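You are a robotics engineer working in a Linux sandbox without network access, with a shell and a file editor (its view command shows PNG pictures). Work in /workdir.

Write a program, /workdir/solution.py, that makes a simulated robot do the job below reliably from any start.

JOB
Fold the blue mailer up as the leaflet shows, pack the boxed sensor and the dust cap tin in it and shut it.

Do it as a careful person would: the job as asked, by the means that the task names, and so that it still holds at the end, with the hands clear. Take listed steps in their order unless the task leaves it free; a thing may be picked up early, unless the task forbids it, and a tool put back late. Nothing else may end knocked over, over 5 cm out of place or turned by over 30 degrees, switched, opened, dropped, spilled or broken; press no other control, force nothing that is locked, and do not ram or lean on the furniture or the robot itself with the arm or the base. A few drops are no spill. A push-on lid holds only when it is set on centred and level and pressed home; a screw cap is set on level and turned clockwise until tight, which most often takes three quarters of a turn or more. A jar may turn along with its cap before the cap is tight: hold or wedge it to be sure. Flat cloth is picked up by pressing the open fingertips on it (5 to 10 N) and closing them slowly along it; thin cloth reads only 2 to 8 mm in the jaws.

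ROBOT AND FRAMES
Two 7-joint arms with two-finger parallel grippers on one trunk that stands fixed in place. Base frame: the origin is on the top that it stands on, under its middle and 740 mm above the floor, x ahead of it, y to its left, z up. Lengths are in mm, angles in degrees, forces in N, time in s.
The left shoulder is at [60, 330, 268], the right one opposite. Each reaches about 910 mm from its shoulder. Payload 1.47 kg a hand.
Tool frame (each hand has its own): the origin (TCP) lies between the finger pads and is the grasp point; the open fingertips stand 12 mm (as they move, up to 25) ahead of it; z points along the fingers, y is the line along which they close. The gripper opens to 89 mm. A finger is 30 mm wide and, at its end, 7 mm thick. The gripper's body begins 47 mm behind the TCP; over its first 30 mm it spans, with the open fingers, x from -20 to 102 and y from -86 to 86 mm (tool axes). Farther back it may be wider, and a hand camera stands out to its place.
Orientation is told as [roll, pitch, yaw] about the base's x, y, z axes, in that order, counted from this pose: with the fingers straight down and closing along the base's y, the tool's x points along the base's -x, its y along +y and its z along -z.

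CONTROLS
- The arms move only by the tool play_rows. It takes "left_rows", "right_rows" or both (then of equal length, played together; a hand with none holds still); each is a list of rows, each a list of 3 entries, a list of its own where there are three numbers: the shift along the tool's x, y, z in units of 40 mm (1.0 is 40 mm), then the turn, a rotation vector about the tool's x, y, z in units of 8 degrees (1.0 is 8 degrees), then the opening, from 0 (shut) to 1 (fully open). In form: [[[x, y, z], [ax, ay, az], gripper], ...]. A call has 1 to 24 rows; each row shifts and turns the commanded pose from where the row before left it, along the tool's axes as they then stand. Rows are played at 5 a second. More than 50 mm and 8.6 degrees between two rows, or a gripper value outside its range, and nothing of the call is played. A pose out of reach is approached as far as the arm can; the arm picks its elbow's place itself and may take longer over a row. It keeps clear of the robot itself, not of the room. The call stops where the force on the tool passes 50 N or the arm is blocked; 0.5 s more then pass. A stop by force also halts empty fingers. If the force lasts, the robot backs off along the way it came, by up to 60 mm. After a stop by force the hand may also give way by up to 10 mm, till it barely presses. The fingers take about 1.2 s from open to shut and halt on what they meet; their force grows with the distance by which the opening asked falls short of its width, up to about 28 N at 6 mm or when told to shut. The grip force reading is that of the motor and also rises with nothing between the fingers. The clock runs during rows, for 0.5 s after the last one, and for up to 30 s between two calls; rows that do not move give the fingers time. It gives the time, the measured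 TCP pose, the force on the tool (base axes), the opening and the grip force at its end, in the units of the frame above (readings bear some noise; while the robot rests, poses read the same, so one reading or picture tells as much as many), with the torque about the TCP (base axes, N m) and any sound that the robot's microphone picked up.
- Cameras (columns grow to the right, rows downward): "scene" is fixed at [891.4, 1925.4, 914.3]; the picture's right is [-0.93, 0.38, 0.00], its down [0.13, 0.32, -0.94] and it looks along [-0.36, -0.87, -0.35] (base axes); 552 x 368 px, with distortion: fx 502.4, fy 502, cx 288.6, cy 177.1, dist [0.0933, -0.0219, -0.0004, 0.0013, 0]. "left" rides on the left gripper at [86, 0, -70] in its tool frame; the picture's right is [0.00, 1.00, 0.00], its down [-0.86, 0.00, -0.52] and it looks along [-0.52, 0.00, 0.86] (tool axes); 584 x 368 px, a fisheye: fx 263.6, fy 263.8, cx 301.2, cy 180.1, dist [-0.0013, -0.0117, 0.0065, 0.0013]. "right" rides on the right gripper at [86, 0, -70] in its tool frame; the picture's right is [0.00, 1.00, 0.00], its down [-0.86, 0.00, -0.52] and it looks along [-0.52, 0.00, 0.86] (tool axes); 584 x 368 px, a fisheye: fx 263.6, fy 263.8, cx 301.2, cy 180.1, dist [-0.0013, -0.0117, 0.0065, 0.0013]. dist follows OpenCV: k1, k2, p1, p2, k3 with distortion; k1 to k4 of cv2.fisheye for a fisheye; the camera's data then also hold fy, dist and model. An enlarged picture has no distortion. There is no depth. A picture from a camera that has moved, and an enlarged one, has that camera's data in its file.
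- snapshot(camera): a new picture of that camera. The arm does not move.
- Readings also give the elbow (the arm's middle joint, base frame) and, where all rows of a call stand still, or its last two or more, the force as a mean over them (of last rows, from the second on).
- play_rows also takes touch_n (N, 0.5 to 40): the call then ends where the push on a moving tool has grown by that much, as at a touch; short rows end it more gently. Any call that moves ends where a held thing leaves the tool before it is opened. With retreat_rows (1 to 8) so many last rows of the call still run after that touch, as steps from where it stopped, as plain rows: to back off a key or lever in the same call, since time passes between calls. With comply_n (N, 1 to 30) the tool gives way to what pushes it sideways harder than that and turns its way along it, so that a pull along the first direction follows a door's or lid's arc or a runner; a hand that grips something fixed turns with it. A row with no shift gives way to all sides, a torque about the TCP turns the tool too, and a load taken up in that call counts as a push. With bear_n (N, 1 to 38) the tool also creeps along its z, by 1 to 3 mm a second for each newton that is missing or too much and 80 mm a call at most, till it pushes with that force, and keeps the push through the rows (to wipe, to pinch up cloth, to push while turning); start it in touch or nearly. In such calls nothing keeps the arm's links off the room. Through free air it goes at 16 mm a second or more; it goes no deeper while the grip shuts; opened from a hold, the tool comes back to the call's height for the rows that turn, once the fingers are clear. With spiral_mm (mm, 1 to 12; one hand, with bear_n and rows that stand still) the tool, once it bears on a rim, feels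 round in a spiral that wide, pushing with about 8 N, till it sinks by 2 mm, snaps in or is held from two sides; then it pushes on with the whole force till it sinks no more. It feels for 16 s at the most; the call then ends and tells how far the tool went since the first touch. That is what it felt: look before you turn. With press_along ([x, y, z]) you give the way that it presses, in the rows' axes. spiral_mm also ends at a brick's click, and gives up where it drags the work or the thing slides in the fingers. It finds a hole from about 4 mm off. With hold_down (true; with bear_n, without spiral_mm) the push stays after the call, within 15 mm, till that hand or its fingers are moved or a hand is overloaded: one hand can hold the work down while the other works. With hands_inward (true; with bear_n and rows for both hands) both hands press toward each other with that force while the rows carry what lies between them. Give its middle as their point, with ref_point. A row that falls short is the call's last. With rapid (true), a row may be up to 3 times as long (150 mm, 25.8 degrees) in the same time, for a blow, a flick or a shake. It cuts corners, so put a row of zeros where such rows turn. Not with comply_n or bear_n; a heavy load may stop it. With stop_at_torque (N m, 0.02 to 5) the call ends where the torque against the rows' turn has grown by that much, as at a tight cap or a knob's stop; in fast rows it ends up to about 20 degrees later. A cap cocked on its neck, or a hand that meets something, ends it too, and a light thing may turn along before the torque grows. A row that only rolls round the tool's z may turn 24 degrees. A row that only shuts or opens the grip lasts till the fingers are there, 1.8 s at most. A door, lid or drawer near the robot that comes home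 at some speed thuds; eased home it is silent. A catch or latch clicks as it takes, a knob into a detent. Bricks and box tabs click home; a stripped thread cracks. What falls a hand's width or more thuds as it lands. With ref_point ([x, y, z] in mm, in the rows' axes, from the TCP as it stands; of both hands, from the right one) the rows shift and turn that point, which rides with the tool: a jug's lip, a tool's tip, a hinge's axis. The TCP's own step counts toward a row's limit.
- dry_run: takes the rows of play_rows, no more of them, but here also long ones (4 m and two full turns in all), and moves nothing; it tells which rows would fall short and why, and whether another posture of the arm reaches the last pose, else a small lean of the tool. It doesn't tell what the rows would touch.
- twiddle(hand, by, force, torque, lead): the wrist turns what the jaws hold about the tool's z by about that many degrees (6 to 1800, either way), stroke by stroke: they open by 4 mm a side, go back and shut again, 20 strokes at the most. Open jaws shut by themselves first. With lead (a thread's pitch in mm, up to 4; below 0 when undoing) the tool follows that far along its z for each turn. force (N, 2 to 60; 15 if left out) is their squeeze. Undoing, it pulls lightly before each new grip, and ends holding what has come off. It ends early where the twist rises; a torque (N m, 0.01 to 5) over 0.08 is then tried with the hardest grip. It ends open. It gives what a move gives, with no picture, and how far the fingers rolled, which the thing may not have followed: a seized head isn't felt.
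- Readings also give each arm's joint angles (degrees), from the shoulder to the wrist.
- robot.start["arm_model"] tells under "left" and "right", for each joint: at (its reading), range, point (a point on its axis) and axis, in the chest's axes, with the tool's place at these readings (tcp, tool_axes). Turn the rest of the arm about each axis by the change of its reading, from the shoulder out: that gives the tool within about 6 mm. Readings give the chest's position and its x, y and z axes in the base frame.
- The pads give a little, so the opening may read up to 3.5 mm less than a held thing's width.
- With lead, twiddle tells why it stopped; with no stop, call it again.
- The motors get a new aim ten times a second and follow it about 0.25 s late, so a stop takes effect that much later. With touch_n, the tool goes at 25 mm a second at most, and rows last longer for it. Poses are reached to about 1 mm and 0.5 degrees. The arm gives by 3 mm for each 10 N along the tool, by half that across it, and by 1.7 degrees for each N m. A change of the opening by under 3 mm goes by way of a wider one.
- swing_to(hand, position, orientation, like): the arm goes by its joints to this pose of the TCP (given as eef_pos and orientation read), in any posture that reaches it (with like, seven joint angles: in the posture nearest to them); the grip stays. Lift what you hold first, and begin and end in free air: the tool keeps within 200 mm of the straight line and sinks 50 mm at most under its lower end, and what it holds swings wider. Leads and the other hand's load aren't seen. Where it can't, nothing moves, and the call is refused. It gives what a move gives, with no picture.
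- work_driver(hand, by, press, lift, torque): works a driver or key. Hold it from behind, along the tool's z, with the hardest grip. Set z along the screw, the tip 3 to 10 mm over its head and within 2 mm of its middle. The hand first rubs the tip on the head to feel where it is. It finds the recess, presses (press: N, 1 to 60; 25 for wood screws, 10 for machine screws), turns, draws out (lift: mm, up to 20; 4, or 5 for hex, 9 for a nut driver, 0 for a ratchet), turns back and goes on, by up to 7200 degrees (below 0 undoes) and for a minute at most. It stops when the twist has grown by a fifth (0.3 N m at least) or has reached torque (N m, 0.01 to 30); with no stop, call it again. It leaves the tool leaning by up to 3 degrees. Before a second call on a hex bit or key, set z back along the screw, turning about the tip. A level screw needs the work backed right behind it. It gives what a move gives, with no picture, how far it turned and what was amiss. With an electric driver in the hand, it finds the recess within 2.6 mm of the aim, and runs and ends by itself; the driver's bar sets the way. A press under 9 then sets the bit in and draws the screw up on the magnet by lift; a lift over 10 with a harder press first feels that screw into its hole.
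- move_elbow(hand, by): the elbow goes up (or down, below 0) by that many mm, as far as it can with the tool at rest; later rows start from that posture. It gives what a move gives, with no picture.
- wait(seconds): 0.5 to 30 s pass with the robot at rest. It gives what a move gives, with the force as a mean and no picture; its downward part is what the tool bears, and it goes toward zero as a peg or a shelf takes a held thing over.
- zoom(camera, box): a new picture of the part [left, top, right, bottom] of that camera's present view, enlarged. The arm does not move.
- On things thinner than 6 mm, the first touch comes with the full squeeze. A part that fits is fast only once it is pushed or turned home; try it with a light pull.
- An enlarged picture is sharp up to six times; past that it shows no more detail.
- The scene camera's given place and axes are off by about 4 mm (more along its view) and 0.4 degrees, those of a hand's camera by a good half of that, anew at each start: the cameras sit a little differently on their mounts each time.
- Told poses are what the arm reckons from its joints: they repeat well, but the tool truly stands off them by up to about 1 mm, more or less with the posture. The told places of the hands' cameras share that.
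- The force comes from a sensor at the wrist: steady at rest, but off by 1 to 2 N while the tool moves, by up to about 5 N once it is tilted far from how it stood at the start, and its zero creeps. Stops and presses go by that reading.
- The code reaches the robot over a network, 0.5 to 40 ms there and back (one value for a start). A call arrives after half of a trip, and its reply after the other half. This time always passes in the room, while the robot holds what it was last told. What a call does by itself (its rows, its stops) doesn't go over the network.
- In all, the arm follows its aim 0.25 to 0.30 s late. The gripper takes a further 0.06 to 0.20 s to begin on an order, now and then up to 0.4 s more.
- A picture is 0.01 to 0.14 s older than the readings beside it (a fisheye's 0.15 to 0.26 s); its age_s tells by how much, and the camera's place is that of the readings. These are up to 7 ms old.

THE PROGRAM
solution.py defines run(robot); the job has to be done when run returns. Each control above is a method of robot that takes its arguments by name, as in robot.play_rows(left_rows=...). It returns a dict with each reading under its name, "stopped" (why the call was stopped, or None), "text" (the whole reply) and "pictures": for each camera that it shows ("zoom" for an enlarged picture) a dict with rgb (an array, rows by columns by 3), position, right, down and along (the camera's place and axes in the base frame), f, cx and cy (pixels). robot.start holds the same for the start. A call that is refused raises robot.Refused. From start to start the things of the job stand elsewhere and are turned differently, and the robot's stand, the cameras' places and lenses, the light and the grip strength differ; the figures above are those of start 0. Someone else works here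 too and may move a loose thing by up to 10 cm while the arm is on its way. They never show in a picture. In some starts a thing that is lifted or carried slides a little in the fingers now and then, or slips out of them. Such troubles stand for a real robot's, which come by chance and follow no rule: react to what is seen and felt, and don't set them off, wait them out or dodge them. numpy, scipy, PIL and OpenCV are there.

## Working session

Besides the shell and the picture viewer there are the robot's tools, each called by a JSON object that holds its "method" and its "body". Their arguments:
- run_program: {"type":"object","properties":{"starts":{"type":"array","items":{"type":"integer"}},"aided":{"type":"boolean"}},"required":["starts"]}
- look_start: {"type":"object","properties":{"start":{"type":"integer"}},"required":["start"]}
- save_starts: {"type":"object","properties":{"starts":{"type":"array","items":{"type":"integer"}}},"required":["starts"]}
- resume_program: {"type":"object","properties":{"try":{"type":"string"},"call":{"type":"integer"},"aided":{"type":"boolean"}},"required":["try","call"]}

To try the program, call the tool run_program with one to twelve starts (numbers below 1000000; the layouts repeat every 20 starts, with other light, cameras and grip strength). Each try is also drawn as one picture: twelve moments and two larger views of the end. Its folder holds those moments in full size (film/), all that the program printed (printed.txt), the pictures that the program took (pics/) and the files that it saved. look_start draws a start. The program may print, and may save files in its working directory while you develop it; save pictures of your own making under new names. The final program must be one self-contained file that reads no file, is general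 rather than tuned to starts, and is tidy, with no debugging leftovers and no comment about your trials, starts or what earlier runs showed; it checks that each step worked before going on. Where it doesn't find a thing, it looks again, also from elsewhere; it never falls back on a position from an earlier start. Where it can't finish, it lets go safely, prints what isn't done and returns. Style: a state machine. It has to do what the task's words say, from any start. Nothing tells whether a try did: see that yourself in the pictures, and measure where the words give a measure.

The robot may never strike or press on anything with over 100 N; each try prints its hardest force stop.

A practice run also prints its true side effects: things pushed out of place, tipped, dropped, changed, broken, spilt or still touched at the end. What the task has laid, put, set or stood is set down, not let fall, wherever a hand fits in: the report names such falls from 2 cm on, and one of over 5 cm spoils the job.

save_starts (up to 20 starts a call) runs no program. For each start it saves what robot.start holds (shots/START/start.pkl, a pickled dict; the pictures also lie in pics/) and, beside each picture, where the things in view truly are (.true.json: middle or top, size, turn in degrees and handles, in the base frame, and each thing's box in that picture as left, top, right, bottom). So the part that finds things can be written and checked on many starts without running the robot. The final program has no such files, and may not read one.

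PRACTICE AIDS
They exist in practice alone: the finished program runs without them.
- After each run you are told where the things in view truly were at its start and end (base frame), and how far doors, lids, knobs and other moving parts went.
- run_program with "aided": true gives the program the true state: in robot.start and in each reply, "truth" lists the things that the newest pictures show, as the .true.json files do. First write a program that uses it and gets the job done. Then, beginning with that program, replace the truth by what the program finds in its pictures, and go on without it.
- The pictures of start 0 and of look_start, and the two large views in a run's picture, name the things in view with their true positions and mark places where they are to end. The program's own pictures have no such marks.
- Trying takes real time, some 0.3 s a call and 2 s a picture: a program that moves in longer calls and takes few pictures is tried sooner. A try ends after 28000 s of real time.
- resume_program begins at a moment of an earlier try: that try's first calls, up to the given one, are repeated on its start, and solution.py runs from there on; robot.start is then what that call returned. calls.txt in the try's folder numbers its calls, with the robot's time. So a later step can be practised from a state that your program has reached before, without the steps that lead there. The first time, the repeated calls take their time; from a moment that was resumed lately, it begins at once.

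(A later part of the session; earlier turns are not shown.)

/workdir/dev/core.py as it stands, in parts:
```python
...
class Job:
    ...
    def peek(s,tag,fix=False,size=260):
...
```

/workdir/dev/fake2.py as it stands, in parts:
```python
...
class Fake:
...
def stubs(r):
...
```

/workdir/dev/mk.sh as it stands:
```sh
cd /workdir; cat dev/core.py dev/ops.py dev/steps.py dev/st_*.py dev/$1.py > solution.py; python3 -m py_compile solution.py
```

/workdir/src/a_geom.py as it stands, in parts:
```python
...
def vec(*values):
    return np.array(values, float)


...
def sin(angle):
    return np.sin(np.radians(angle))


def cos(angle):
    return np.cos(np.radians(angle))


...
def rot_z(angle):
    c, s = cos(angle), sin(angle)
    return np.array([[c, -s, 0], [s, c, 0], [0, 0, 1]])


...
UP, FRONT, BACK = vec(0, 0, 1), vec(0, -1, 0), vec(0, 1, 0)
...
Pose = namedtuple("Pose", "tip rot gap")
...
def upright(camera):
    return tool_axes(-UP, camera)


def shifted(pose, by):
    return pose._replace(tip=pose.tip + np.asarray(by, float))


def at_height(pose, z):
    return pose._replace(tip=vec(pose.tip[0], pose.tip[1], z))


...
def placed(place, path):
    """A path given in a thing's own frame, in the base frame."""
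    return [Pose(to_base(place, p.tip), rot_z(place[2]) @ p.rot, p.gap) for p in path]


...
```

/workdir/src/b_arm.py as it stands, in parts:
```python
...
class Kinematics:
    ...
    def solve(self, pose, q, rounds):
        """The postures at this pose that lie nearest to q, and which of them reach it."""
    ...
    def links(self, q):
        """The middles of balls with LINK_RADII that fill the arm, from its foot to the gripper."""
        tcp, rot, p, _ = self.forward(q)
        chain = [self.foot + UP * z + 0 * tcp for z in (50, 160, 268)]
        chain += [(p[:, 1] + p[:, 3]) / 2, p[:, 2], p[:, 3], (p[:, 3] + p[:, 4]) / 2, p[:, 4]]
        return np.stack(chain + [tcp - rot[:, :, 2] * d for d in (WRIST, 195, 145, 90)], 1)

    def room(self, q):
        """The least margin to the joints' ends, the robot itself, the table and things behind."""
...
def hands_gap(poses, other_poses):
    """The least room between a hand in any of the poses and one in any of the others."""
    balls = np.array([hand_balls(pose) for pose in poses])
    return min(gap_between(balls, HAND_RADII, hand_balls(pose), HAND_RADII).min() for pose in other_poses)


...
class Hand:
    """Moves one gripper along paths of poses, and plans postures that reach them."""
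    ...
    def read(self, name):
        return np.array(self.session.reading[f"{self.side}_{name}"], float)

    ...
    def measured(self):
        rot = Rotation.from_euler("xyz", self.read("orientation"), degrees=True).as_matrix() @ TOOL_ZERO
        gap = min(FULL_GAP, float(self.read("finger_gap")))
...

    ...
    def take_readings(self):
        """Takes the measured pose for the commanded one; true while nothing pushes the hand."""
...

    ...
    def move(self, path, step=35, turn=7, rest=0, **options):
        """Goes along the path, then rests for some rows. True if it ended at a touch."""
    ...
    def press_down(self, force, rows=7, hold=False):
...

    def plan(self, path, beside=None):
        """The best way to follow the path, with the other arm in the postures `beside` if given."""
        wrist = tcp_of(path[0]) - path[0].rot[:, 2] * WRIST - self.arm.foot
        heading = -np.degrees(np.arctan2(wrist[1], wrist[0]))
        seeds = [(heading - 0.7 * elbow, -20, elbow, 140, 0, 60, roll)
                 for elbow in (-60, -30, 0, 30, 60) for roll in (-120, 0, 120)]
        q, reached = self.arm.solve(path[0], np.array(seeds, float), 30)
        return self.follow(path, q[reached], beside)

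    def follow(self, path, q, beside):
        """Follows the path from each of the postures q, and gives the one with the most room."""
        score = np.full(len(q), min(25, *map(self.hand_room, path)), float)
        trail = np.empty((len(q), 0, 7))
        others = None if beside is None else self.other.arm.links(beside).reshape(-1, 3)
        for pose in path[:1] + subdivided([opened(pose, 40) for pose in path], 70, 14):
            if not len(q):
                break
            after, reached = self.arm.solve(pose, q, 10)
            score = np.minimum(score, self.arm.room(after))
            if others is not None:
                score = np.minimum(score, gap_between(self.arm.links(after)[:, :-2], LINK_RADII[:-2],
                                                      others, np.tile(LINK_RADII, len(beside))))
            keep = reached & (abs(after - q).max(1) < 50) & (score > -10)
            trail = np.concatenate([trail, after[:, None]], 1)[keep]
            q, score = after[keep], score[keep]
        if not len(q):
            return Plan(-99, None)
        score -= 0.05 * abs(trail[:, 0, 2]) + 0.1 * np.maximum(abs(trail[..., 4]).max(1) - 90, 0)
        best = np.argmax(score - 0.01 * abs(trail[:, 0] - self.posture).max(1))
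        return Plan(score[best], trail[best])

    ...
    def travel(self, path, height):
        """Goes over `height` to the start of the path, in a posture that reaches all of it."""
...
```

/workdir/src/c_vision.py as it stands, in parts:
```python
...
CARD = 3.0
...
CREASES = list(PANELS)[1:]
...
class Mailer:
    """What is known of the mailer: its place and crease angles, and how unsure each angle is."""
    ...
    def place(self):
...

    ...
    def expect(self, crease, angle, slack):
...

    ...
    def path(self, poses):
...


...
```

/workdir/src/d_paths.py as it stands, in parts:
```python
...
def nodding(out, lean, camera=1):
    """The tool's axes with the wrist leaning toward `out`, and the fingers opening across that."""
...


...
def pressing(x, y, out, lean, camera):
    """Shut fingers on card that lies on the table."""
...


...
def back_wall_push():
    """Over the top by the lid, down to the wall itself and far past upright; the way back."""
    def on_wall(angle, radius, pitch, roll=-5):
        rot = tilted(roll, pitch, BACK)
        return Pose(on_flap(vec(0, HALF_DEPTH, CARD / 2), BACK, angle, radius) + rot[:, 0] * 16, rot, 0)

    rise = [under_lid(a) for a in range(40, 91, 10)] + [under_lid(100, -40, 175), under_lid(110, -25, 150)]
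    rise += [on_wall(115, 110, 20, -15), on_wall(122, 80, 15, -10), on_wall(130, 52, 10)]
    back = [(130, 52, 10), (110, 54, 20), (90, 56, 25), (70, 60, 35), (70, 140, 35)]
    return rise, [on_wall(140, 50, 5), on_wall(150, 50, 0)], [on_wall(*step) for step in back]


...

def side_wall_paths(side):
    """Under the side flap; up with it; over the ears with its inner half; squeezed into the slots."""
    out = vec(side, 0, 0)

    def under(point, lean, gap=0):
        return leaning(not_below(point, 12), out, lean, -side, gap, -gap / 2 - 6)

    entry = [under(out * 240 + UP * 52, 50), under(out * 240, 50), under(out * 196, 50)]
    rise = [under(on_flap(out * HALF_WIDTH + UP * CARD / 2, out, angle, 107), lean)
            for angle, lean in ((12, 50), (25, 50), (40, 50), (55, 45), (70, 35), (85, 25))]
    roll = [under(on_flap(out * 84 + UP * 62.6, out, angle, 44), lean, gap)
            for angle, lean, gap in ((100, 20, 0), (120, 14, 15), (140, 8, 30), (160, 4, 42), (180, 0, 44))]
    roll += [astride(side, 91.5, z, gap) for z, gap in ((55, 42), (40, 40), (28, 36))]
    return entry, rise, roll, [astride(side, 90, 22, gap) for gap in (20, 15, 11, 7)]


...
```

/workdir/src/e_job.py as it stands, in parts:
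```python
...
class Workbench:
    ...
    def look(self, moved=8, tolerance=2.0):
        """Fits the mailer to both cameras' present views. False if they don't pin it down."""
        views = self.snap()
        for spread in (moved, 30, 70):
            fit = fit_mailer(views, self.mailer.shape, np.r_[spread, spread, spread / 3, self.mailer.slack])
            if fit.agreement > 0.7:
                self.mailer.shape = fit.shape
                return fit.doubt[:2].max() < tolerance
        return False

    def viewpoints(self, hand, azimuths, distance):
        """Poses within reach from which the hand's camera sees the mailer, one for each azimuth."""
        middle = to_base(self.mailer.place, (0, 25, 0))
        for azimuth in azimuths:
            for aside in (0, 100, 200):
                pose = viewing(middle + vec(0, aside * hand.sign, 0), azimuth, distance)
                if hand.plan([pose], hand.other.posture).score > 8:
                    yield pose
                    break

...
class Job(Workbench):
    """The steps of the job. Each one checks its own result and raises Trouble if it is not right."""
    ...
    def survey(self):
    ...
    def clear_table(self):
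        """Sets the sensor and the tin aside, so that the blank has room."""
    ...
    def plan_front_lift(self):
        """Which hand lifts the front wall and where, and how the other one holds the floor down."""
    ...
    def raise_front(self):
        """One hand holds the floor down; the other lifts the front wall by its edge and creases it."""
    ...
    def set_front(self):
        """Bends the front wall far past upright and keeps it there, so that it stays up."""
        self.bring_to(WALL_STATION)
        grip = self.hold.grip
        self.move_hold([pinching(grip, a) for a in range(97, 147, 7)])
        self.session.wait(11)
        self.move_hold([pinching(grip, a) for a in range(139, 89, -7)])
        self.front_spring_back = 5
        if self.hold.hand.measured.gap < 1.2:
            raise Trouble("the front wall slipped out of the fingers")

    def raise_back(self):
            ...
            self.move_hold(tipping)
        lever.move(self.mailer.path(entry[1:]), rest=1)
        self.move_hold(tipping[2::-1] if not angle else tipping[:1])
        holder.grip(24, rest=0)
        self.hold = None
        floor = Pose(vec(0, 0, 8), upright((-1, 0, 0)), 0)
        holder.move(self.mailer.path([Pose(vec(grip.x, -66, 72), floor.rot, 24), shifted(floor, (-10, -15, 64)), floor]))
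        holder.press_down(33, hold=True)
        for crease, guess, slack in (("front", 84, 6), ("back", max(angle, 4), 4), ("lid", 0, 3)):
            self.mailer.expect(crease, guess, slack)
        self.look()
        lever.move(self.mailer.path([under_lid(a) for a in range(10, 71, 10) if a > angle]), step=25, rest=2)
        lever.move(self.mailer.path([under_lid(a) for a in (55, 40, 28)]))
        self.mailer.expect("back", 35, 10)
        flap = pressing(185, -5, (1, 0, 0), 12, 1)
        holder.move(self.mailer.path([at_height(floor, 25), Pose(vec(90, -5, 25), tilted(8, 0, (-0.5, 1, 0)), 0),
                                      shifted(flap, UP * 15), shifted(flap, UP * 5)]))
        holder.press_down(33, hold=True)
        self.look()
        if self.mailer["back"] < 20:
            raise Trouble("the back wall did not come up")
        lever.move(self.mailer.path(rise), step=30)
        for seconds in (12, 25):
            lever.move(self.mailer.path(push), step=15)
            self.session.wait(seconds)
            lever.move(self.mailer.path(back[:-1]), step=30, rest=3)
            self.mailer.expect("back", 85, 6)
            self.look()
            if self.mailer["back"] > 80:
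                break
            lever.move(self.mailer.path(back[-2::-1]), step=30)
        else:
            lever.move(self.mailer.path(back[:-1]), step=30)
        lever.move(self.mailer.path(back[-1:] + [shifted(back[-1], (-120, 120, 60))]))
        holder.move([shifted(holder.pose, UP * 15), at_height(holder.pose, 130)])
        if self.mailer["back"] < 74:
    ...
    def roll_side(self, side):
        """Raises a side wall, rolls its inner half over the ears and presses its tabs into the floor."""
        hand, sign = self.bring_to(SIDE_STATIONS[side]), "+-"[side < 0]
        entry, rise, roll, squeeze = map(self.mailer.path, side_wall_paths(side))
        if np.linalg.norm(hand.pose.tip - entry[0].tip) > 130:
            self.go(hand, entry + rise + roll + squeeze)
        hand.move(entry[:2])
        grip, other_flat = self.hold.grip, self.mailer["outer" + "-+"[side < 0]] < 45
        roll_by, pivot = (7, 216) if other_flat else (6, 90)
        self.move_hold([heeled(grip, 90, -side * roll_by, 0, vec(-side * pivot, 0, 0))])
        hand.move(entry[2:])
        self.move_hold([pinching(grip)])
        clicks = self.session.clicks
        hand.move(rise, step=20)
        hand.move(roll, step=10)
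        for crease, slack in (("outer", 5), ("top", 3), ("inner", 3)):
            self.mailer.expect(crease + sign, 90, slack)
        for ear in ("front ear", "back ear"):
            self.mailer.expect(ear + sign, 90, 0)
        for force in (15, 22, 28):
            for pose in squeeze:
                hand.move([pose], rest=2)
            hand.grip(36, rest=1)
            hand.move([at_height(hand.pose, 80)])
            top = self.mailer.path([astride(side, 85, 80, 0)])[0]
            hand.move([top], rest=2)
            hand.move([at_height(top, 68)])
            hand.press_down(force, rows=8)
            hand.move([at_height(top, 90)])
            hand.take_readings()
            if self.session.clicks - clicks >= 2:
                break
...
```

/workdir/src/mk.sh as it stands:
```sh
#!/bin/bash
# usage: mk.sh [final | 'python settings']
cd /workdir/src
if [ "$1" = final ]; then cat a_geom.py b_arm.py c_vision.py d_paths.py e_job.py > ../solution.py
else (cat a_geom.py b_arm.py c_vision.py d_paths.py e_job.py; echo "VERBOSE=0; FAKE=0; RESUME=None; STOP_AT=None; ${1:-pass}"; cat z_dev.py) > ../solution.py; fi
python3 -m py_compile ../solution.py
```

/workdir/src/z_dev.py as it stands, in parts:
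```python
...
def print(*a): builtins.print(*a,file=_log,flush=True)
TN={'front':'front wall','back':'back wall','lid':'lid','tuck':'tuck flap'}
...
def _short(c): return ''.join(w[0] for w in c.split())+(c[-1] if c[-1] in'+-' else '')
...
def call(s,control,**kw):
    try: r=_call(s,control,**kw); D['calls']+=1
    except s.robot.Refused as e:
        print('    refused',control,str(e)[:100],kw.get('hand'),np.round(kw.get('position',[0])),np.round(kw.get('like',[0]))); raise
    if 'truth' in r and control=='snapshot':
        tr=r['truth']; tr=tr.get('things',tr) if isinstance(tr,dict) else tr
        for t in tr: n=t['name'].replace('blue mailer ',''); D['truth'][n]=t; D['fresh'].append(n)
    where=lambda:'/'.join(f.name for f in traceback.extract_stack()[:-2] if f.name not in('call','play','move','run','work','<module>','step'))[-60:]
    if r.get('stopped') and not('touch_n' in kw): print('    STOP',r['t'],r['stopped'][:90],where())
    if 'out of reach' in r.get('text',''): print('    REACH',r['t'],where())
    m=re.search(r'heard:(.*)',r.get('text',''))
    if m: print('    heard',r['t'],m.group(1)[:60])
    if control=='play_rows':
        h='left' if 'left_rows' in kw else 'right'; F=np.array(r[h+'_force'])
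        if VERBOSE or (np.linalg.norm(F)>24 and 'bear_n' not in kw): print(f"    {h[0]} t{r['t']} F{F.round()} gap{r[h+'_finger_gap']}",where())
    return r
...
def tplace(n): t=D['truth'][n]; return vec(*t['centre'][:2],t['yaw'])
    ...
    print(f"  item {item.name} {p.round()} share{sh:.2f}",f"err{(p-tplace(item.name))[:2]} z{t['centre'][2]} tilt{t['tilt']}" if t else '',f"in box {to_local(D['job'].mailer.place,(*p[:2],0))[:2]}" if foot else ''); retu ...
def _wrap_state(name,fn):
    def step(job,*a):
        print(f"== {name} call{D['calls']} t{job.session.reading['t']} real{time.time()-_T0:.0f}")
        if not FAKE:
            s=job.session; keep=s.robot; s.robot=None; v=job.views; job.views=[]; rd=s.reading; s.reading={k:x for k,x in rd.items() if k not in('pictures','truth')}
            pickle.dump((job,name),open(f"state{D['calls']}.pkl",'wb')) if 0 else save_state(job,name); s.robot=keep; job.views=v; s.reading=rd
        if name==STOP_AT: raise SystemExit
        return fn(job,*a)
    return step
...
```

```bash
cd /workdir; for r in 022 023 024 025 026; do echo "--- $r"; cat runs/${r}_start0/log.txt | cut -c1-200 | grep -i -E "back|free|held|carried|\[1[3-6]|\[70|ear" | head -14; done
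```

```text
--- 022
<held> t116.4 box [267.0, 103.0, 2.0] 178.0 tilt0 bw=7 fw=77 lfe=-2 l=5 rfe=-2
<back 50> t119.4 box [267.0, 101.0, 2.0] 176.0 tilt0 bw=52 fw=77 lfe=-2 l=10 rfe=-2 tf=2
<back 80> t121.7 box [267.0, 101.0, 2.0] 176.0 tilt0 bw=80 fw=77 lfe=-2 l=9 rfe=-2 tf=2
<held 2> t130.9 box [266.0, 102.0, 2.0] 176.0 tilt0 bw=42 fw=77 l=2 rfe=-2 tf=2
<back 120> t133.9 box [266.0, 102.0, 2.0] 176.0 tilt0 bw=117 fw=77 lfe=-2 l=9 rfe=-2 rlw=-7 tf=2
[148] t137.4 right tip[ -53.3 -103.2  100.4] e[-1.3  0.1  0.9] F[-0.4 -0.1 -1.7] gap0.0 q[ 35.  26.  24. 108.  20.  40. 132.]
<back 148> t137.4 box [266.0, 102.0, 2.0] 176.0 tilt0 bw=137 fw=77 lfe=-2 l=17 rbe=-3 rfe=-2 rlw=-8 tf=4
<back free> t141.8 box [266.0, 102.0, 2.0] 176.0 tilt0 bw=129 fw=77 l=8 rfe=-2 rlw=-2
--- 023
[carried] t103.9 left tip[-39.5 -56.6  36.4] e[0.5 1.1 1.2] F[-2.   0.4 -6.4] gap2.9 q[  6. -18.  28. 166.  31.  28.  11.]
<held> t153.9 box [272.0, 109.0, 2.0] -176.0 tilt0 bw=8 fw=86 lfe=-9 l=6 rfe=-9
[70] t157.7 right tip[-51.3 117.5 175.5] e[-1.3  0.6  0.2] F[ 0.  -0.8  0.2] gap0.0 q[ 18.  20.  18. 101.  21.  92. 115.]
<back 70> t157.7 box [272.0, 107.0, 2.0] -177.0 tilt0 bw=70 fw=86 lfe=-9 l=9 rfe=-9 tf=2
<held 2> t165.8 box [272.0, 108.0, 2.0] -177.0 tilt0 bw=36 fw=86 l=2 rfe=-9 tf=2
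[149] t171.1 right tip[ -2.1 -52.9  68.7] e[-2.1  0.7  2.9] F[-1.2 -6.1 -6.7] gap0.0 q[ 37.  18.  25. 124.  24.  30. 126.]
<back 149> t171.1 box [265.0, 95.0, 2.0] 180.0 tilt0 bw=138 fw=85 lbe=-3 lfe=-9 l=24 rbe=-3 rfe=-9
<free 0> t174.8 box [265.0, 95.0, 2.0] 180.0 tilt0 bw=68 fw=85 l=14 rfe=-9
<free 10> t192.1 box [265.0, 94.0, 2.0] 180.0 tilt0 bw=80 fw=85 l=14 rfe=-9
<free 30> t229.5 box [265.0, 94.0, 2.0] 180.0 tilt0 bw=80 fw=85 l=14 rfe=-8
--- 024
     arrived [ 91. -68. -44. 167. -40.  73. -98.] [13.1]
[carried] t251.9 left tip[ 54.7 -53.8  36.1] e[-0.3 -0.2  0.6] F[ 0.   0.  -2.8] gap2.9 q[ 114.  -52.  -80.  157.  -64.   59. -162.]
<carried> t251.9 box [251.0, 58.0, 2.0] 110.0 tilt0 bw=78 fw=90 lfe=-8 l=14 rfe=-8
[ear 100] t258.8 right tip[-86.   13.6   9.2] e[-0.2 -0.6 -0.7] F[ 1.4  0.1 -0.5] gap0.0 q[ 57.  12. -26. 153.  89.  54. -69.]
<ear 1 100> t258.8 box [250.0, 59.0, 2.0] 110.0 tilt0 bw=80 fw=90 lbe=99 lfe=-8 rfe=-8
[ear 160] t260.7 right tip[-57.7  26.6   9.8] e[-0.3 -0.4 -0.1] F[ 0.5  0.9 -0.3] gap0.0 q[ 60.  11. -22. 154.  95.  51. -69.]
<ear 1 160> t260.7 box [250.0, 59.0, 2.0] 110.0 tilt0 bw=74 fw=90 lbe=156 lfe=-8 l=14 rfe=-8
<ear 1 free> t267.0 box [251.0, 59.0, 2.0] 110.0 tilt0 bw=73 fw=90 lbe=90 lfe=-8 rfe=-8
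[ear 100] t271.9 right tip[-86.  -14.9   9.8] e[-0.2 -0.8 -0.1] F[ 2.4  0.5 -0.3] gap0.0 q[ 56.  16. -26. 148.  88.  56. -67.]
<ear -1 100> t271.9 box [250.0, 59.0, 2.0] 110.0 tilt0 bw=73 fw=90 lbe=90 lfe=100 rfe=-8
[ear 160] t273.8 right tip[-56.7 -27.2   9.7] e[ 0.7 -0.2 -0.2] F[ 0.4 -0.8  0.4] gap0.0 q[ 58.  18. -24. 145.  91.  54. -65.]
<ear -1 160> t273.8 box [251.0, 59.0, 2.0] 110.0 tilt0 bw=73 fw=90 lbe=90 lfe=161 rfe=-8
<ear -1 free> t280.1 box [251.0, 59.0, 2.0] 110.0 tilt0 bw=73 fw=90 lbe=90 lfe=94 rfe=-8
right joints allow a turn about the tool's z of: [140.0, -210.0]
--- 025
[130] t171.3 right tip[ 0.6 37.5 40. ] e[0.6 0.5 0.5] F[ 1.2 -2.5 -0.6] gap0.0 q[ 37.  11.  22. 137.  13.  28. 134.]
<back 130> t171.3 box [271.0, 108.0, 2.0] -177.0 tilt0 bw=128 fw=86 rfe=-9
[160] t173.0 right tip[-0.6 20.5 32.3] e[-0.6 -2.6 12.3] F[ -2.8  -7.5 -22.3] gap0.0 q[ 44.  18.  18. 127.  -1.  38. 148.]
<back 160> t173.0 box [271.0, 116.0, 2.0] -175.0 tilt0 bw=143 fw=86 lbe=-12 lfe=-9 rbe=-12 rfe=-9
<free> t186.9 box [271.0, 116.0, 2.0] -174.0 tilt0 bw=88 fw=86 lbe=-14 rbe=-14 rfe=-9
left_eef_pos: [135.5, 207.0, 145.3]
left_eef_pos: [135.5, 206.8, 148.7]
     arrived [110. -94. -54. 165. -56.  99. -76.] [15.9]
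[carried] t210.6 left tip[ 54.8 -53.4  35.4] e[-0.2  0.2 -0.1] F[ 0.2 -0.2 -0.4] gap2.9 q[ 122.  -94.  -81.  155.  -83.   97. -153.]
<carried> t210.6 box [250.0, 59.0, 2.0] 110.0 tilt0 bw=85 fw=90 lfe=-9 rbe=-14 rfe=-9
[ear 160] t219.1 right tip[-57.4  27.2  11. ] e[-0.   0.2  1.1] F[ 0.6  1.3 -0.6] gap0.0 q[ 48.  10. -10. 154.  94.  49. -69.]
<ear 1 160> t219.1 box [248.0, 59.0, 2.0] 109.0 tilt0 bw=82 fw=90 lbe=155 lfe=-9 rbe=-14 rfe=-9
<ear 1 free> t225.5 box [249.0, 59.0, 2.0] 110.0 tilt0 bw=81 fw=90 lbe=90 lfe=-9 rbe=-14 rfe=-9
[ear 160] t231.7 right tip[-56.7 -25.9  10.3] e[0.7 1.1 0.4] F[ 1.2 -0.8  0.4] gap0.0 q[ 46.  16. -11. 145.  89.  51. -65.]
--- 026
<side free> t271.0 box [249.0, 59.0, 2.0] 110.0 tilt0 bw=84 fw=90 lbe=90 lfe=90 liw=106 low=90 lwt=73 rbe=-13 rfe=-8
   SOUND heard: click, click
<top free> t276.7 box [249.0, 59.0, 2.0] 110.0 tilt0 bw=84 fw=90 lbe=90 lfe=90 liw=95 low=90 lwt=84 rfe=-8
[carried] t302.0 right tip[-56.3 -54.5  29.5] e[-1.3 -0.9 -6. ] F[-0.1  0.1 -0.4] gap2.9 g24.9 q[ 30.  -7.  15. 158.   3.  29. 153.]
<carried> t302.0 box [261.0, -31.0, 2.0] 70.0 tilt0 bw=84 fw=90 lbe=90 lfe=90 liw=95 low=90 lwt=84 rbe=-13 rfe=-8
<ear 1 160> t309.4 box [260.0, -31.0, 2.0] 70.0 tilt0 bw=84 fw=90 lbe=90 lfe=90 liw=95 low=90 lwt=84 rbe=157 rfe=-8
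<ear 1 free> t316.0 box [261.0, -31.0, 2.0] 70.0 tilt0 fw=90 lbe=90 lfe=90 liw=95 low=90 lwt=84 rbe=91 rfe=-8
<ear -1 160> t321.3 box [262.0, -31.0, 2.0] 70.0 tilt0 bw=84 fw=90 lbe=90 lfe=90 liw=95 low=90 lwt=84 rbe=91 rfe=157
<ear -1 free> t327.9 box [261.0, -31.0, 2.0] 70.0 tilt0 fw=90 lbe=90 lfe=90 liw=95 low=90 lwt=84 rbe=85 rfe=91
<side free> t349.3 box [261.0, -31.0, 2.0] 70.0 tilt0 fw=90 lbe=90 lfe=90 liw=95 low=90 lwt=84 rbe=90 rfe=90 riw=106 row=90 rwt=73
   SOUND heard: click, click
<top free> t355.7 box [261.0, -31.0, 2.0] 70.0 tilt0 fw=90 lbe=90 lfe=90 liw=95 low=90 lwt=84 rbe=90 riw=94 row=90 rwt=86
```

```bash
cd /workdir; python3 - <<'E'
s=open('src/e_job.py').read()
a=s.index("        flap = pressing(185"); b=s.index("        self.look()\n        if self.mailer[\"back\"] < 20")
s=s[:a]+'''        flap = Pose(vec(183, -2, CARD + 4), nodding((cos(25), -sin(25), 0), 5), 62)
        holder.travel(self.mailer.path([at_height(flap, 60), flap]), 110)
        holder.move(self.mailer.path([flap]))
        holder.press_down(33, hold=True)
'''+s[b:]
s=s.replace('''            lever.move(self.mailer.path(push), step=15)
''','''            lever.move(self.mailer.path(push), step=15)
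            lever.press_down(18, rows=10)
''')
s=s.replace('''        for crease, guess, slack in (("front", 84, 6), ("back", max(angle, 4), 4), ("lid", 0, 3)):
''','''        for crease, guess, slack in (("front", 84, 6), ("back", max(angle, 8), 4), ("lid", 3, 6)):
''')
s=s.replace('''        self.front_spring_back = 5
''','''        self.front_spring_back = 5
        for sign in "+-":
            self.mailer.expect("front ear" + sign, -7, 5)
''')
s=s.replace('''            self.mailer.expect("back", 85, 6)
''','''            for crease, guess, slack in (("back", 85, 6), ("back ear+", -8, 8), ("back ear-", -8, 8)):
                self.mailer.expect(crease, guess, slack)
''')
s=s.replace('''                if hand.plan([pose], hand.other.posture).score > 8:
''','''                if hands_gap([pose], [hand.other.pose]) > 60 and hand.plan([pose], hand.other.posture).score > 12:
''')
s=s.replace("if fit.agreement > 0.7:","if fit.agreement > 0.55:")
s=s.replace('''        hand.move(entry[:2])
        grip, other_flat''','''        if self.mailer["outer" + "-+"[side < 0]] < 45:
            above, on_ear = self.mailer.path(ear_press(side))
            hand.move([above])
            hand.move([on_ear], step=5)
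            hand.press_down(10, rows=10)
            hand.move([above], step=15)
            hand.take_readings()
        hand.move(entry[:2])
        grip, other_flat''')
s=s.replace('''            for pose in squeeze:
                hand.move([pose], rest=2)
''','''            for pose in squeeze:
                hand.move([pose], rest=2)
            hand.press_down(force, rows=8)
''')
open('src/e_job.py','w').write(s)
s=open('src/d_paths.py').read()
s=s.replace("[on_wall(140, 50, 5), on_wall(150, 50, 0)]","[on_wall(140, 50, 5), on_wall(145, 50, 0)]")
s=s.replace('''def side_wall_paths(''','''def ear_press(side):
    """Shut fingers over the folded back ear's upper edge, and on it."""
    return [Pose(vec(side * 84, 24, z), nodding(FRONT, 12), 0) for z in (90, 65)]


def side_wall_paths(''')
open('src/d_paths.py','w').write(s)
s=open('src/b_arm.py').read()
s=s.replace("score -= 0.05 * abs(trail[:, 0, 2]) + 0.1 * np.maximum(abs(trail[..., 4]).max(1) - 90, 0)",
"score -= 0.05 * abs(trail[:, 0, 2]) + 0.4 * np.maximum(abs(trail[..., 2:5:2]).max(1) - (60, 90), 0).sum(1)")
open('src/b_arm.py','w').write(s)
s=open('src/z_dev.py').read()
s=s.replace("def _wrap_state(","""def peek(tag):
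    j=D['job']; D['fresh']=[]; j.session.call('snapshot',camera='scene'); T=D['truth']; fr=D['fresh']
    b=f"{tplace('blue mailer').round()}" if 'blue mailer' in fr else ''
    print(f"   <{tag}> t{j.session.reading['t']:.0f} {b}",' '.join(f"{_short(c)}{T[TN[c]]['now']:.0f}" for c in CREASES if TN[c] in fr and abs(T[TN[c]]['now'])>2))
def _peeked(fn):
    def f(h,*a,**k):
        r=fn(h,*a,**k); c=traceback.extract_stack()[-2]
        if c.name in PEEK: peek(f"{c.line[:44]} F{(h.read('force')@rot_z(D['job'].mailer.place[2])).round()} g{h.measured.gap:.0f} z{h.measured.tip[2]:.0f}")
        return r
    return f
Hand.move=_peeked(Hand.move); Hand.press_down=_peeked(Hand.press_down)
def _wrap_state(""")
s=s.replace("if f.name not in('call','play','move','run','work','<module>','step')","if f.name not in('call','play','move','run','work','<module>','step','f','_run_code','_run_module_as_main')")
s=s.replace("r['stopped'][:90]","r['stopped'][:70]")
open('src/z_dev.py','w').write(s)
E
sed -i 's/VERBOSE=0; /VERBOSE=0; PEEK=(); /' src/mk.sh
timeout 550 python3 dev/fake2.py 0 1 2 3 4 5 6 7 8 9 11 12 13 14 15 16 17 18 2>&1 | grep -v -e Gimbal -e "is folded" | cut -c1-150 | paste -s -d' ' | sed 's/####/\n/g'
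```

```text
 start 0 t 554 calls 390 swings 10 warns 0 cpu 4 
 start 1   WARN call 97 t 124 right {'ik': -1} ['raise_front'] t 590 calls 408 swings 13 warns 1 cpu 4 
 start 2 t 570 calls 394 swings 12 warns 0 cpu 4 
 start 3 t 603 calls 417 swings 13 warns 0 cpu 5 
 start 4 t 567 calls 391 swings 9 warns 0 cpu 4 
 start 5 t 567 calls 391 swings 9 warns 0 cpu 3 
 start 6 t 568 calls 395 swings 14 warns 0 cpu 3 
 start 7 t 561 calls 393 swings 12 warns 0 cpu 3 
 start 8 t 557 calls 392 swings 13 warns 0 cpu 3 
 start 9 t 581 calls 405 swings 13 warns 0 cpu 4 
 start 11 t 585 calls 406 swings 15 warns 0 cpu 4 
 start 12 t 604 calls 429 swings 15 warns 0 cpu 5 
 start 13 t 561 calls 391 swings 11 warns 0 cpu 4 
 start 14 Could not raise the front wall: the blank is out of reach.   WARN call 53 t 66 left {'ik': -1} ['withdraw'] Could not raise the front wall: the blank is out of reach. Could not raise the front wall: the blank is out of reach. Not done: raise the front wall, set the front wall, raise the back wall, fold the left ears, lock the left wall, fold the right ears, lock the right w t 67 calls 60 swings 3 warns 1 cpu 4 
 start 15   WARN call 92 t 123 right {'ik': -1} ['raise_front'] t 586 calls 406 swings 14 warns 1 cpu 5 
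 start 16 t 596 calls 416 swings 13 warns 0 cpu 5 
 start 17 t 554 calls 383 swings 8 warns 0 cpu 3 
 start 18 t 573 calls 397 swings 14 warns 0 cpu 3
```

```bash
cd /workdir; cat > /tmp/t1.py <<'E'
import sys; sys.argv=sys.argv[:1]
exec(open('/workdir/dev/fake2.py').read())
for n in range(20):
    r=Fake(n); stubs(r); job=r.job=Job(r); t=r.tr['blue mailer']; job.mailer=m=Mailer(vec(*t['centre'][:2],t['yaw'])); b=job.plan_front_lift(); print(n,round(b[0]),*((b[1].side,b[2],b[3]) if len(b)>1 else ()),end=' | ')
print()
for y in (60,100,150):
  for x in (230,270,310):
    o=[]
    for yaw in range(30,211,15):
        job.mailer=m=Mailer(vec(x,y,yaw)); b=job.plan_front_lift(); o.append(f"{b[0]:4.0f}{b[1].side[0] if len(b)>1 else ' '}")
    print(x,y,*o)
E
python3 /tmp/t1.py
```

```text
0 23 right -30 -1 | 1 -99 | 2 22 right 30 1 | 3 -13 left -30 -1 | 4 25 right 30 1 | 5 25 right 30 1 | 6 23 right 30 1 | 7 24 left 30 -1 | 8 12 left -30 -1 | 9 -9 left -30 -1 | 10 -99 | 11 -16 left -30 -1 | 12 -99 | 13 17 right 30 -1 | 14 -2 left -30 -1 | 15 -5 left -30 -1 | 16 -29 left -30 -1 | 17 23 right 30 1 | 18 23 right -30 1 | 19 4 left 30 1 | 
230 60   24r   24r   25r   25r   19r   23r   24r   18l   20l   25l    6l  -99   -99 
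270 60   25r   25r   25r   15r   24r   24r   16l   22l   25l   20l   22l  -99   -99 
310 60   25r   25r   25r   21r   24r    8l   16l   25l   25l   25l   25l   10l  -99 
230 100   24r   24r   24r   24r   24r   24r   11l   18l   25l   22l    4l  -99   -99 
270 100   24r   24r   24r   25r   19r   24r   15l   22l   23l   25l   20l  -99   -99 
310 100   25r   25r   25r   25r   24r    7l   16l   25l   25l   25l   25l   13l  -99 
230 150   20r   20r   22r   24r   24r   -4l   11l   17l   25l   16l    3l  -99   -99 
270 150   24r   24r   24r   24r   21r  -14l   15l   23l   19l   25l   18l  -99   -99 
310 150   24r   24r   24r   24r  -16l    8l   16l   25l   25l   21l   25l   14l  -99 
```

```bash
cd /workdir; cat > /tmp/t1.py <<'E'
import sys; sys.argv=sys.argv[:1]
exec(open('/workdir/dev/fake2.py').read())
r=Fake(14); stubs(r); job=r.job=Job(r)
job.survey(); job.clear_table()
try: job.raise_front()
except Trouble: print(job.mailer.place); traceback.print_exc()
E
python3 /tmp/t1.py 2>&1 | tail
```

```text
Traceback (most recent call last):
  File "/tmp/t1.py", line 5, in <module>
    try: job.raise_front()
         ~~~~~~~~~~~~~~~^^
  File "e_job", line 439, in raise_front
  File "e_job", line 183, in drag
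sol.Trouble: the blank is out of reach
[147. 163.  59.]
```

```bash
cd /workdir; cat >> /tmp/t1.py <<'E'
start=job.mailer.place
for hand in job.hands:
  for sh in ((0,0,0),(50,-30,10),(111,-68,20)):
    o=[]
    for az in range(0,360,90):
        press = Pose(vec(0,0, CARD), upright((cos(az), sin(az), 0)), 60)
        path = placed(start, [at_height(press, 50), shifted(press, UP * 4)]) + placed(start+sh, [press])
        p=hand.plan(path); o.append((round(p.score),None if p.postures is None else p.postures[0].round()))
    print(hand.side,sh,o)
E
python3 /tmp/t1.py 2>&1 | tail -6 | cut -c1-330
```

```text
left (0, 0, 0) [(-4, array([ 29., -63.,  52., 180.,  52.,  63.,  88.])), (-5, array([ 100.,  -67.,  -56.,  179.,  -56.,   67., -112.])), (-99, None), (-5, array([ 25., -67.,  57., 179.,  56.,  68.,  -5.]))]
left (50, -30, 10) [(-6, array([ 29., -63.,  52., 180.,  52.,  63.,  88.])), (-8, array([ 100.,  -67.,  -56.,  179.,  -56.,   67., -112.])), (-99, None), (-8, array([ 25., -67.,  57., 179.,  56.,  68.,  -5.]))]
left (111, -68, 20) [(-13, array([ 29., -63.,  52., 180.,  52.,  63.,  88.])), (-13, array([ 100.,  -67.,  -56.,  179.,  -56.,   67., -112.])), (-99, None), (-13, array([ 25., -67.,  57., 179.,  56.,  68.,  -5.]))]
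right (0, 0, 0) [(-99, None), (-99, None), (-99, None), (-16, array([-160., -116.,  -66.,  115., -106.,  121.,  155.]))]
right (50, -30, 10) [(-99, None), (-99, None), (-99, None), (-17, array([-160., -116.,  -66.,  115., -106.,  121.,  155.]))]
right (111, -68, 20) [(-99, None), (-99, None), (-99, None), (-99, None)]
```

```bash
cd /workdir; cat > /tmp/t1.py <<'E'
import sys; sys.argv=sys.argv[:1]
exec(open('/workdir/dev/fake2.py').read())
r=Fake(14); stubs(r); job=r.job=Job(r); h=job.right; a=h.arm; print(a.limits.T, a.zero)
pose=Pose(vec(147,163,7),upright((1,0,0)),60)
for seed in ([80,0,0,100,0,80,0],[-80,0,0,100,0,80,0],[80,0,0,100,0,80,120]):
    q,ok=a.solve(pose,np.array([seed],float),60); print(q,ok,a.room(q)); 
print(a.links(q)[0])
for y in (100,130,160,200,240):
    print(y,[round(h.plan([Pose(vec(x,y,7),upright((1,0,0)),60)]).score) for x in (100,130,160,200,250,300)])
E
python3 /tmp/t1.py 2>&1 | tail -26 | cut -c1-330
```

```text
[[-175. -116. -175.   -3. -175.  -95. -175.]
 [ 175.  118.  175.  181.  175.  178.  175.]] [  43.1    2.5    4.8  105.    -0.2   72.5 -132.1]
[[ 82.6  24.1  -2.6 121.6   1.9  34.3  78.7]] [ True] [92.4]
[[ -35.8 -116.    73.5  115.8  108.2  114.9   36.3]] [ True] [-73.6]
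[[ 79.3  24.1   0.7 121.6  -0.5  34.3  80.3]] [ True] [93.9]
[[  60.  -330.    50. ]
 [  60.  -330.   160. ]
 [  60.  -330.   268. ]
 [  75.3 -247.6  391. ]
 [  82.3 -212.5  535.5]
 [  90.6 -165.3  514.1]
 [ 112.5  -38.6  394.5]
 [ 134.4   88.1  274.9]
 [ 147.   163.   275.1]
 [ 147.   163.   223.1]
 [ 147.   163.   173.1]
 [ 147.   163.   118.1]]
100 [-17, -17, -99, -4, 4, 23]
130 [-17, -17, -17, -4, 4, 23]
160 [-16, -16, -16, -4, -1, 0]
200 [-16, -16, -16, -99, -8, 0]
240 [-99, -16, -16, -23, -8, 0]
```

```bash
cd /workdir; sed -i 's/heading = -np.degrees(np.arctan2(wrist\[1\], wrist\[0\]))/heading = np.degrees(np.arctan2(wrist[1], wrist[0])) * self.arm.axes[0, 2]/' src/b_arm.py; cat >> /tmp/t1.py <<'E'
print(job.left.arm.axes, job.right.arm.axes)
for n in range(20):
    r=Fake(n); stubs(r); job=r.job=Job(r); t=r.tr['blue mailer']; job.mailer=m=Mailer(vec(*t['centre'][:2],t['yaw'])); b=job.plan_front_lift(); print(n,round(b[0]),*((b[1].side,b[2],b[3]) if len(b)>1 else ()),end=' | ')
print()
for y in (60,100,150):
  for x in (230,270,310):
    o=[]
    for yaw in range(30,211,15):
        job.mailer=m=Mailer(vec(x,y,yaw)); b=job.plan_front_lift(); o.append(f"{b[0]:4.0f}{b[1].side[0] if len(b)>1 else ' '}")
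    print(x,y,*o)
E
python3 /tmp/t1.py 2>&1 | tail -29 | cut -c1-530
```

```text
 [ 147.   163.   118.1]]
100 [25, 25, 25, 25, 25, 25]
130 [25, 25, 25, 25, 25, 25]
160 [25, 25, 25, 25, 25, 25]
200 [12, 25, 25, 25, 25, 25]
240 [-99, 6, 25, 25, 25, 25]
[[ 0.   0.  -1. ]
 [-0.8  0.6  0. ]
 [ 0.4  0.5 -0.7]
 [-0.5  0.8  0.3]
 [-0.9 -0.5  0. ]
 [-0.5  0.9  0. ]
 [ 0.   0.   1. ]] [[ 0.   0.   1. ]
 [-0.7  0.7  0. ]
 [ 0.   0.   1. ]
 [-0.7  0.7  0. ]
 [ 0.6  0.7 -0.3]
 [-0.7  0.7 -0. ]
 [ 0.   0.  -1. ]]
0 22 left 30 -1 | 1 25 right 30 -1 | 2 18 left 30 -1 | 3 25 left 30 -1 | 4 25 left 30 -1 | 5 25 left 30 -1 | 6 25 left 30 -1 | 7 25 left 30 -1 | 8 25 left 30 -1 | 9 25 left 30 -1 | 10 -99 | 11 25 left 30 -1 | 12 25 left 30 -1 | 13 25 left 30 -1 | 14 21 left 30 -1 | 15 15 left 30 -1 | 16 25 left 30 -1 | 17 18 left 30 -1 | 18 24 left 30 -1 | 19 4 left 30 1 | 
230 60   25l   25l   25l   25l   25l   25l   25l   25l   20l   25l    6l  -99   -99 
270 60   25l   25l   25l   25l   25l   25l   25l   25l   25l   20l   22l    1r   -2r
310 60   25l   23l   25l   25l   25l   25l   25l   25l   25l   25l   25l   10l    1r
230 100   25l   25l   25l   25l   25l   25l   25l   23l   25l   22l    4l  -99   -99 
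270 100   25l   25l   25l   25l   25l   25l   25l   25l   23l   25l   20l  -99   -99 
310 100   25l   25l   25l   25l   25l   25l   25l   25l   25l   25l   25l   13l  -99 
230 150   25l   25l   25l   25l   25l   25l   24l   17l   25l   16l    3l  -99   -99 
270 150   25l   25l   25l   25l   25l   25l   25l   25l   19l   25l   18l  -99   -99 
310 150   18l   25l   25l   25l   25l   25l   25l   25l   25l   21l   25l   14l  -99 
```

```bash
cd /workdir; timeout 550 python3 dev/fake2.py 0 1 2 3 4 5 6 7 8 9 11 12 13 14 15 16 17 18 2>&1 | grep -v -e Gimbal -e "is folded" | cut -c1-150 | paste -s -d' ' | sed 's/####/\n/g' | grep -v "warns 0"; src/mk.sh 'TRIES=1; PEEK=("raise_back","roll_side","pinch","carry","fold_ears")'
```

```text
(no output)
```

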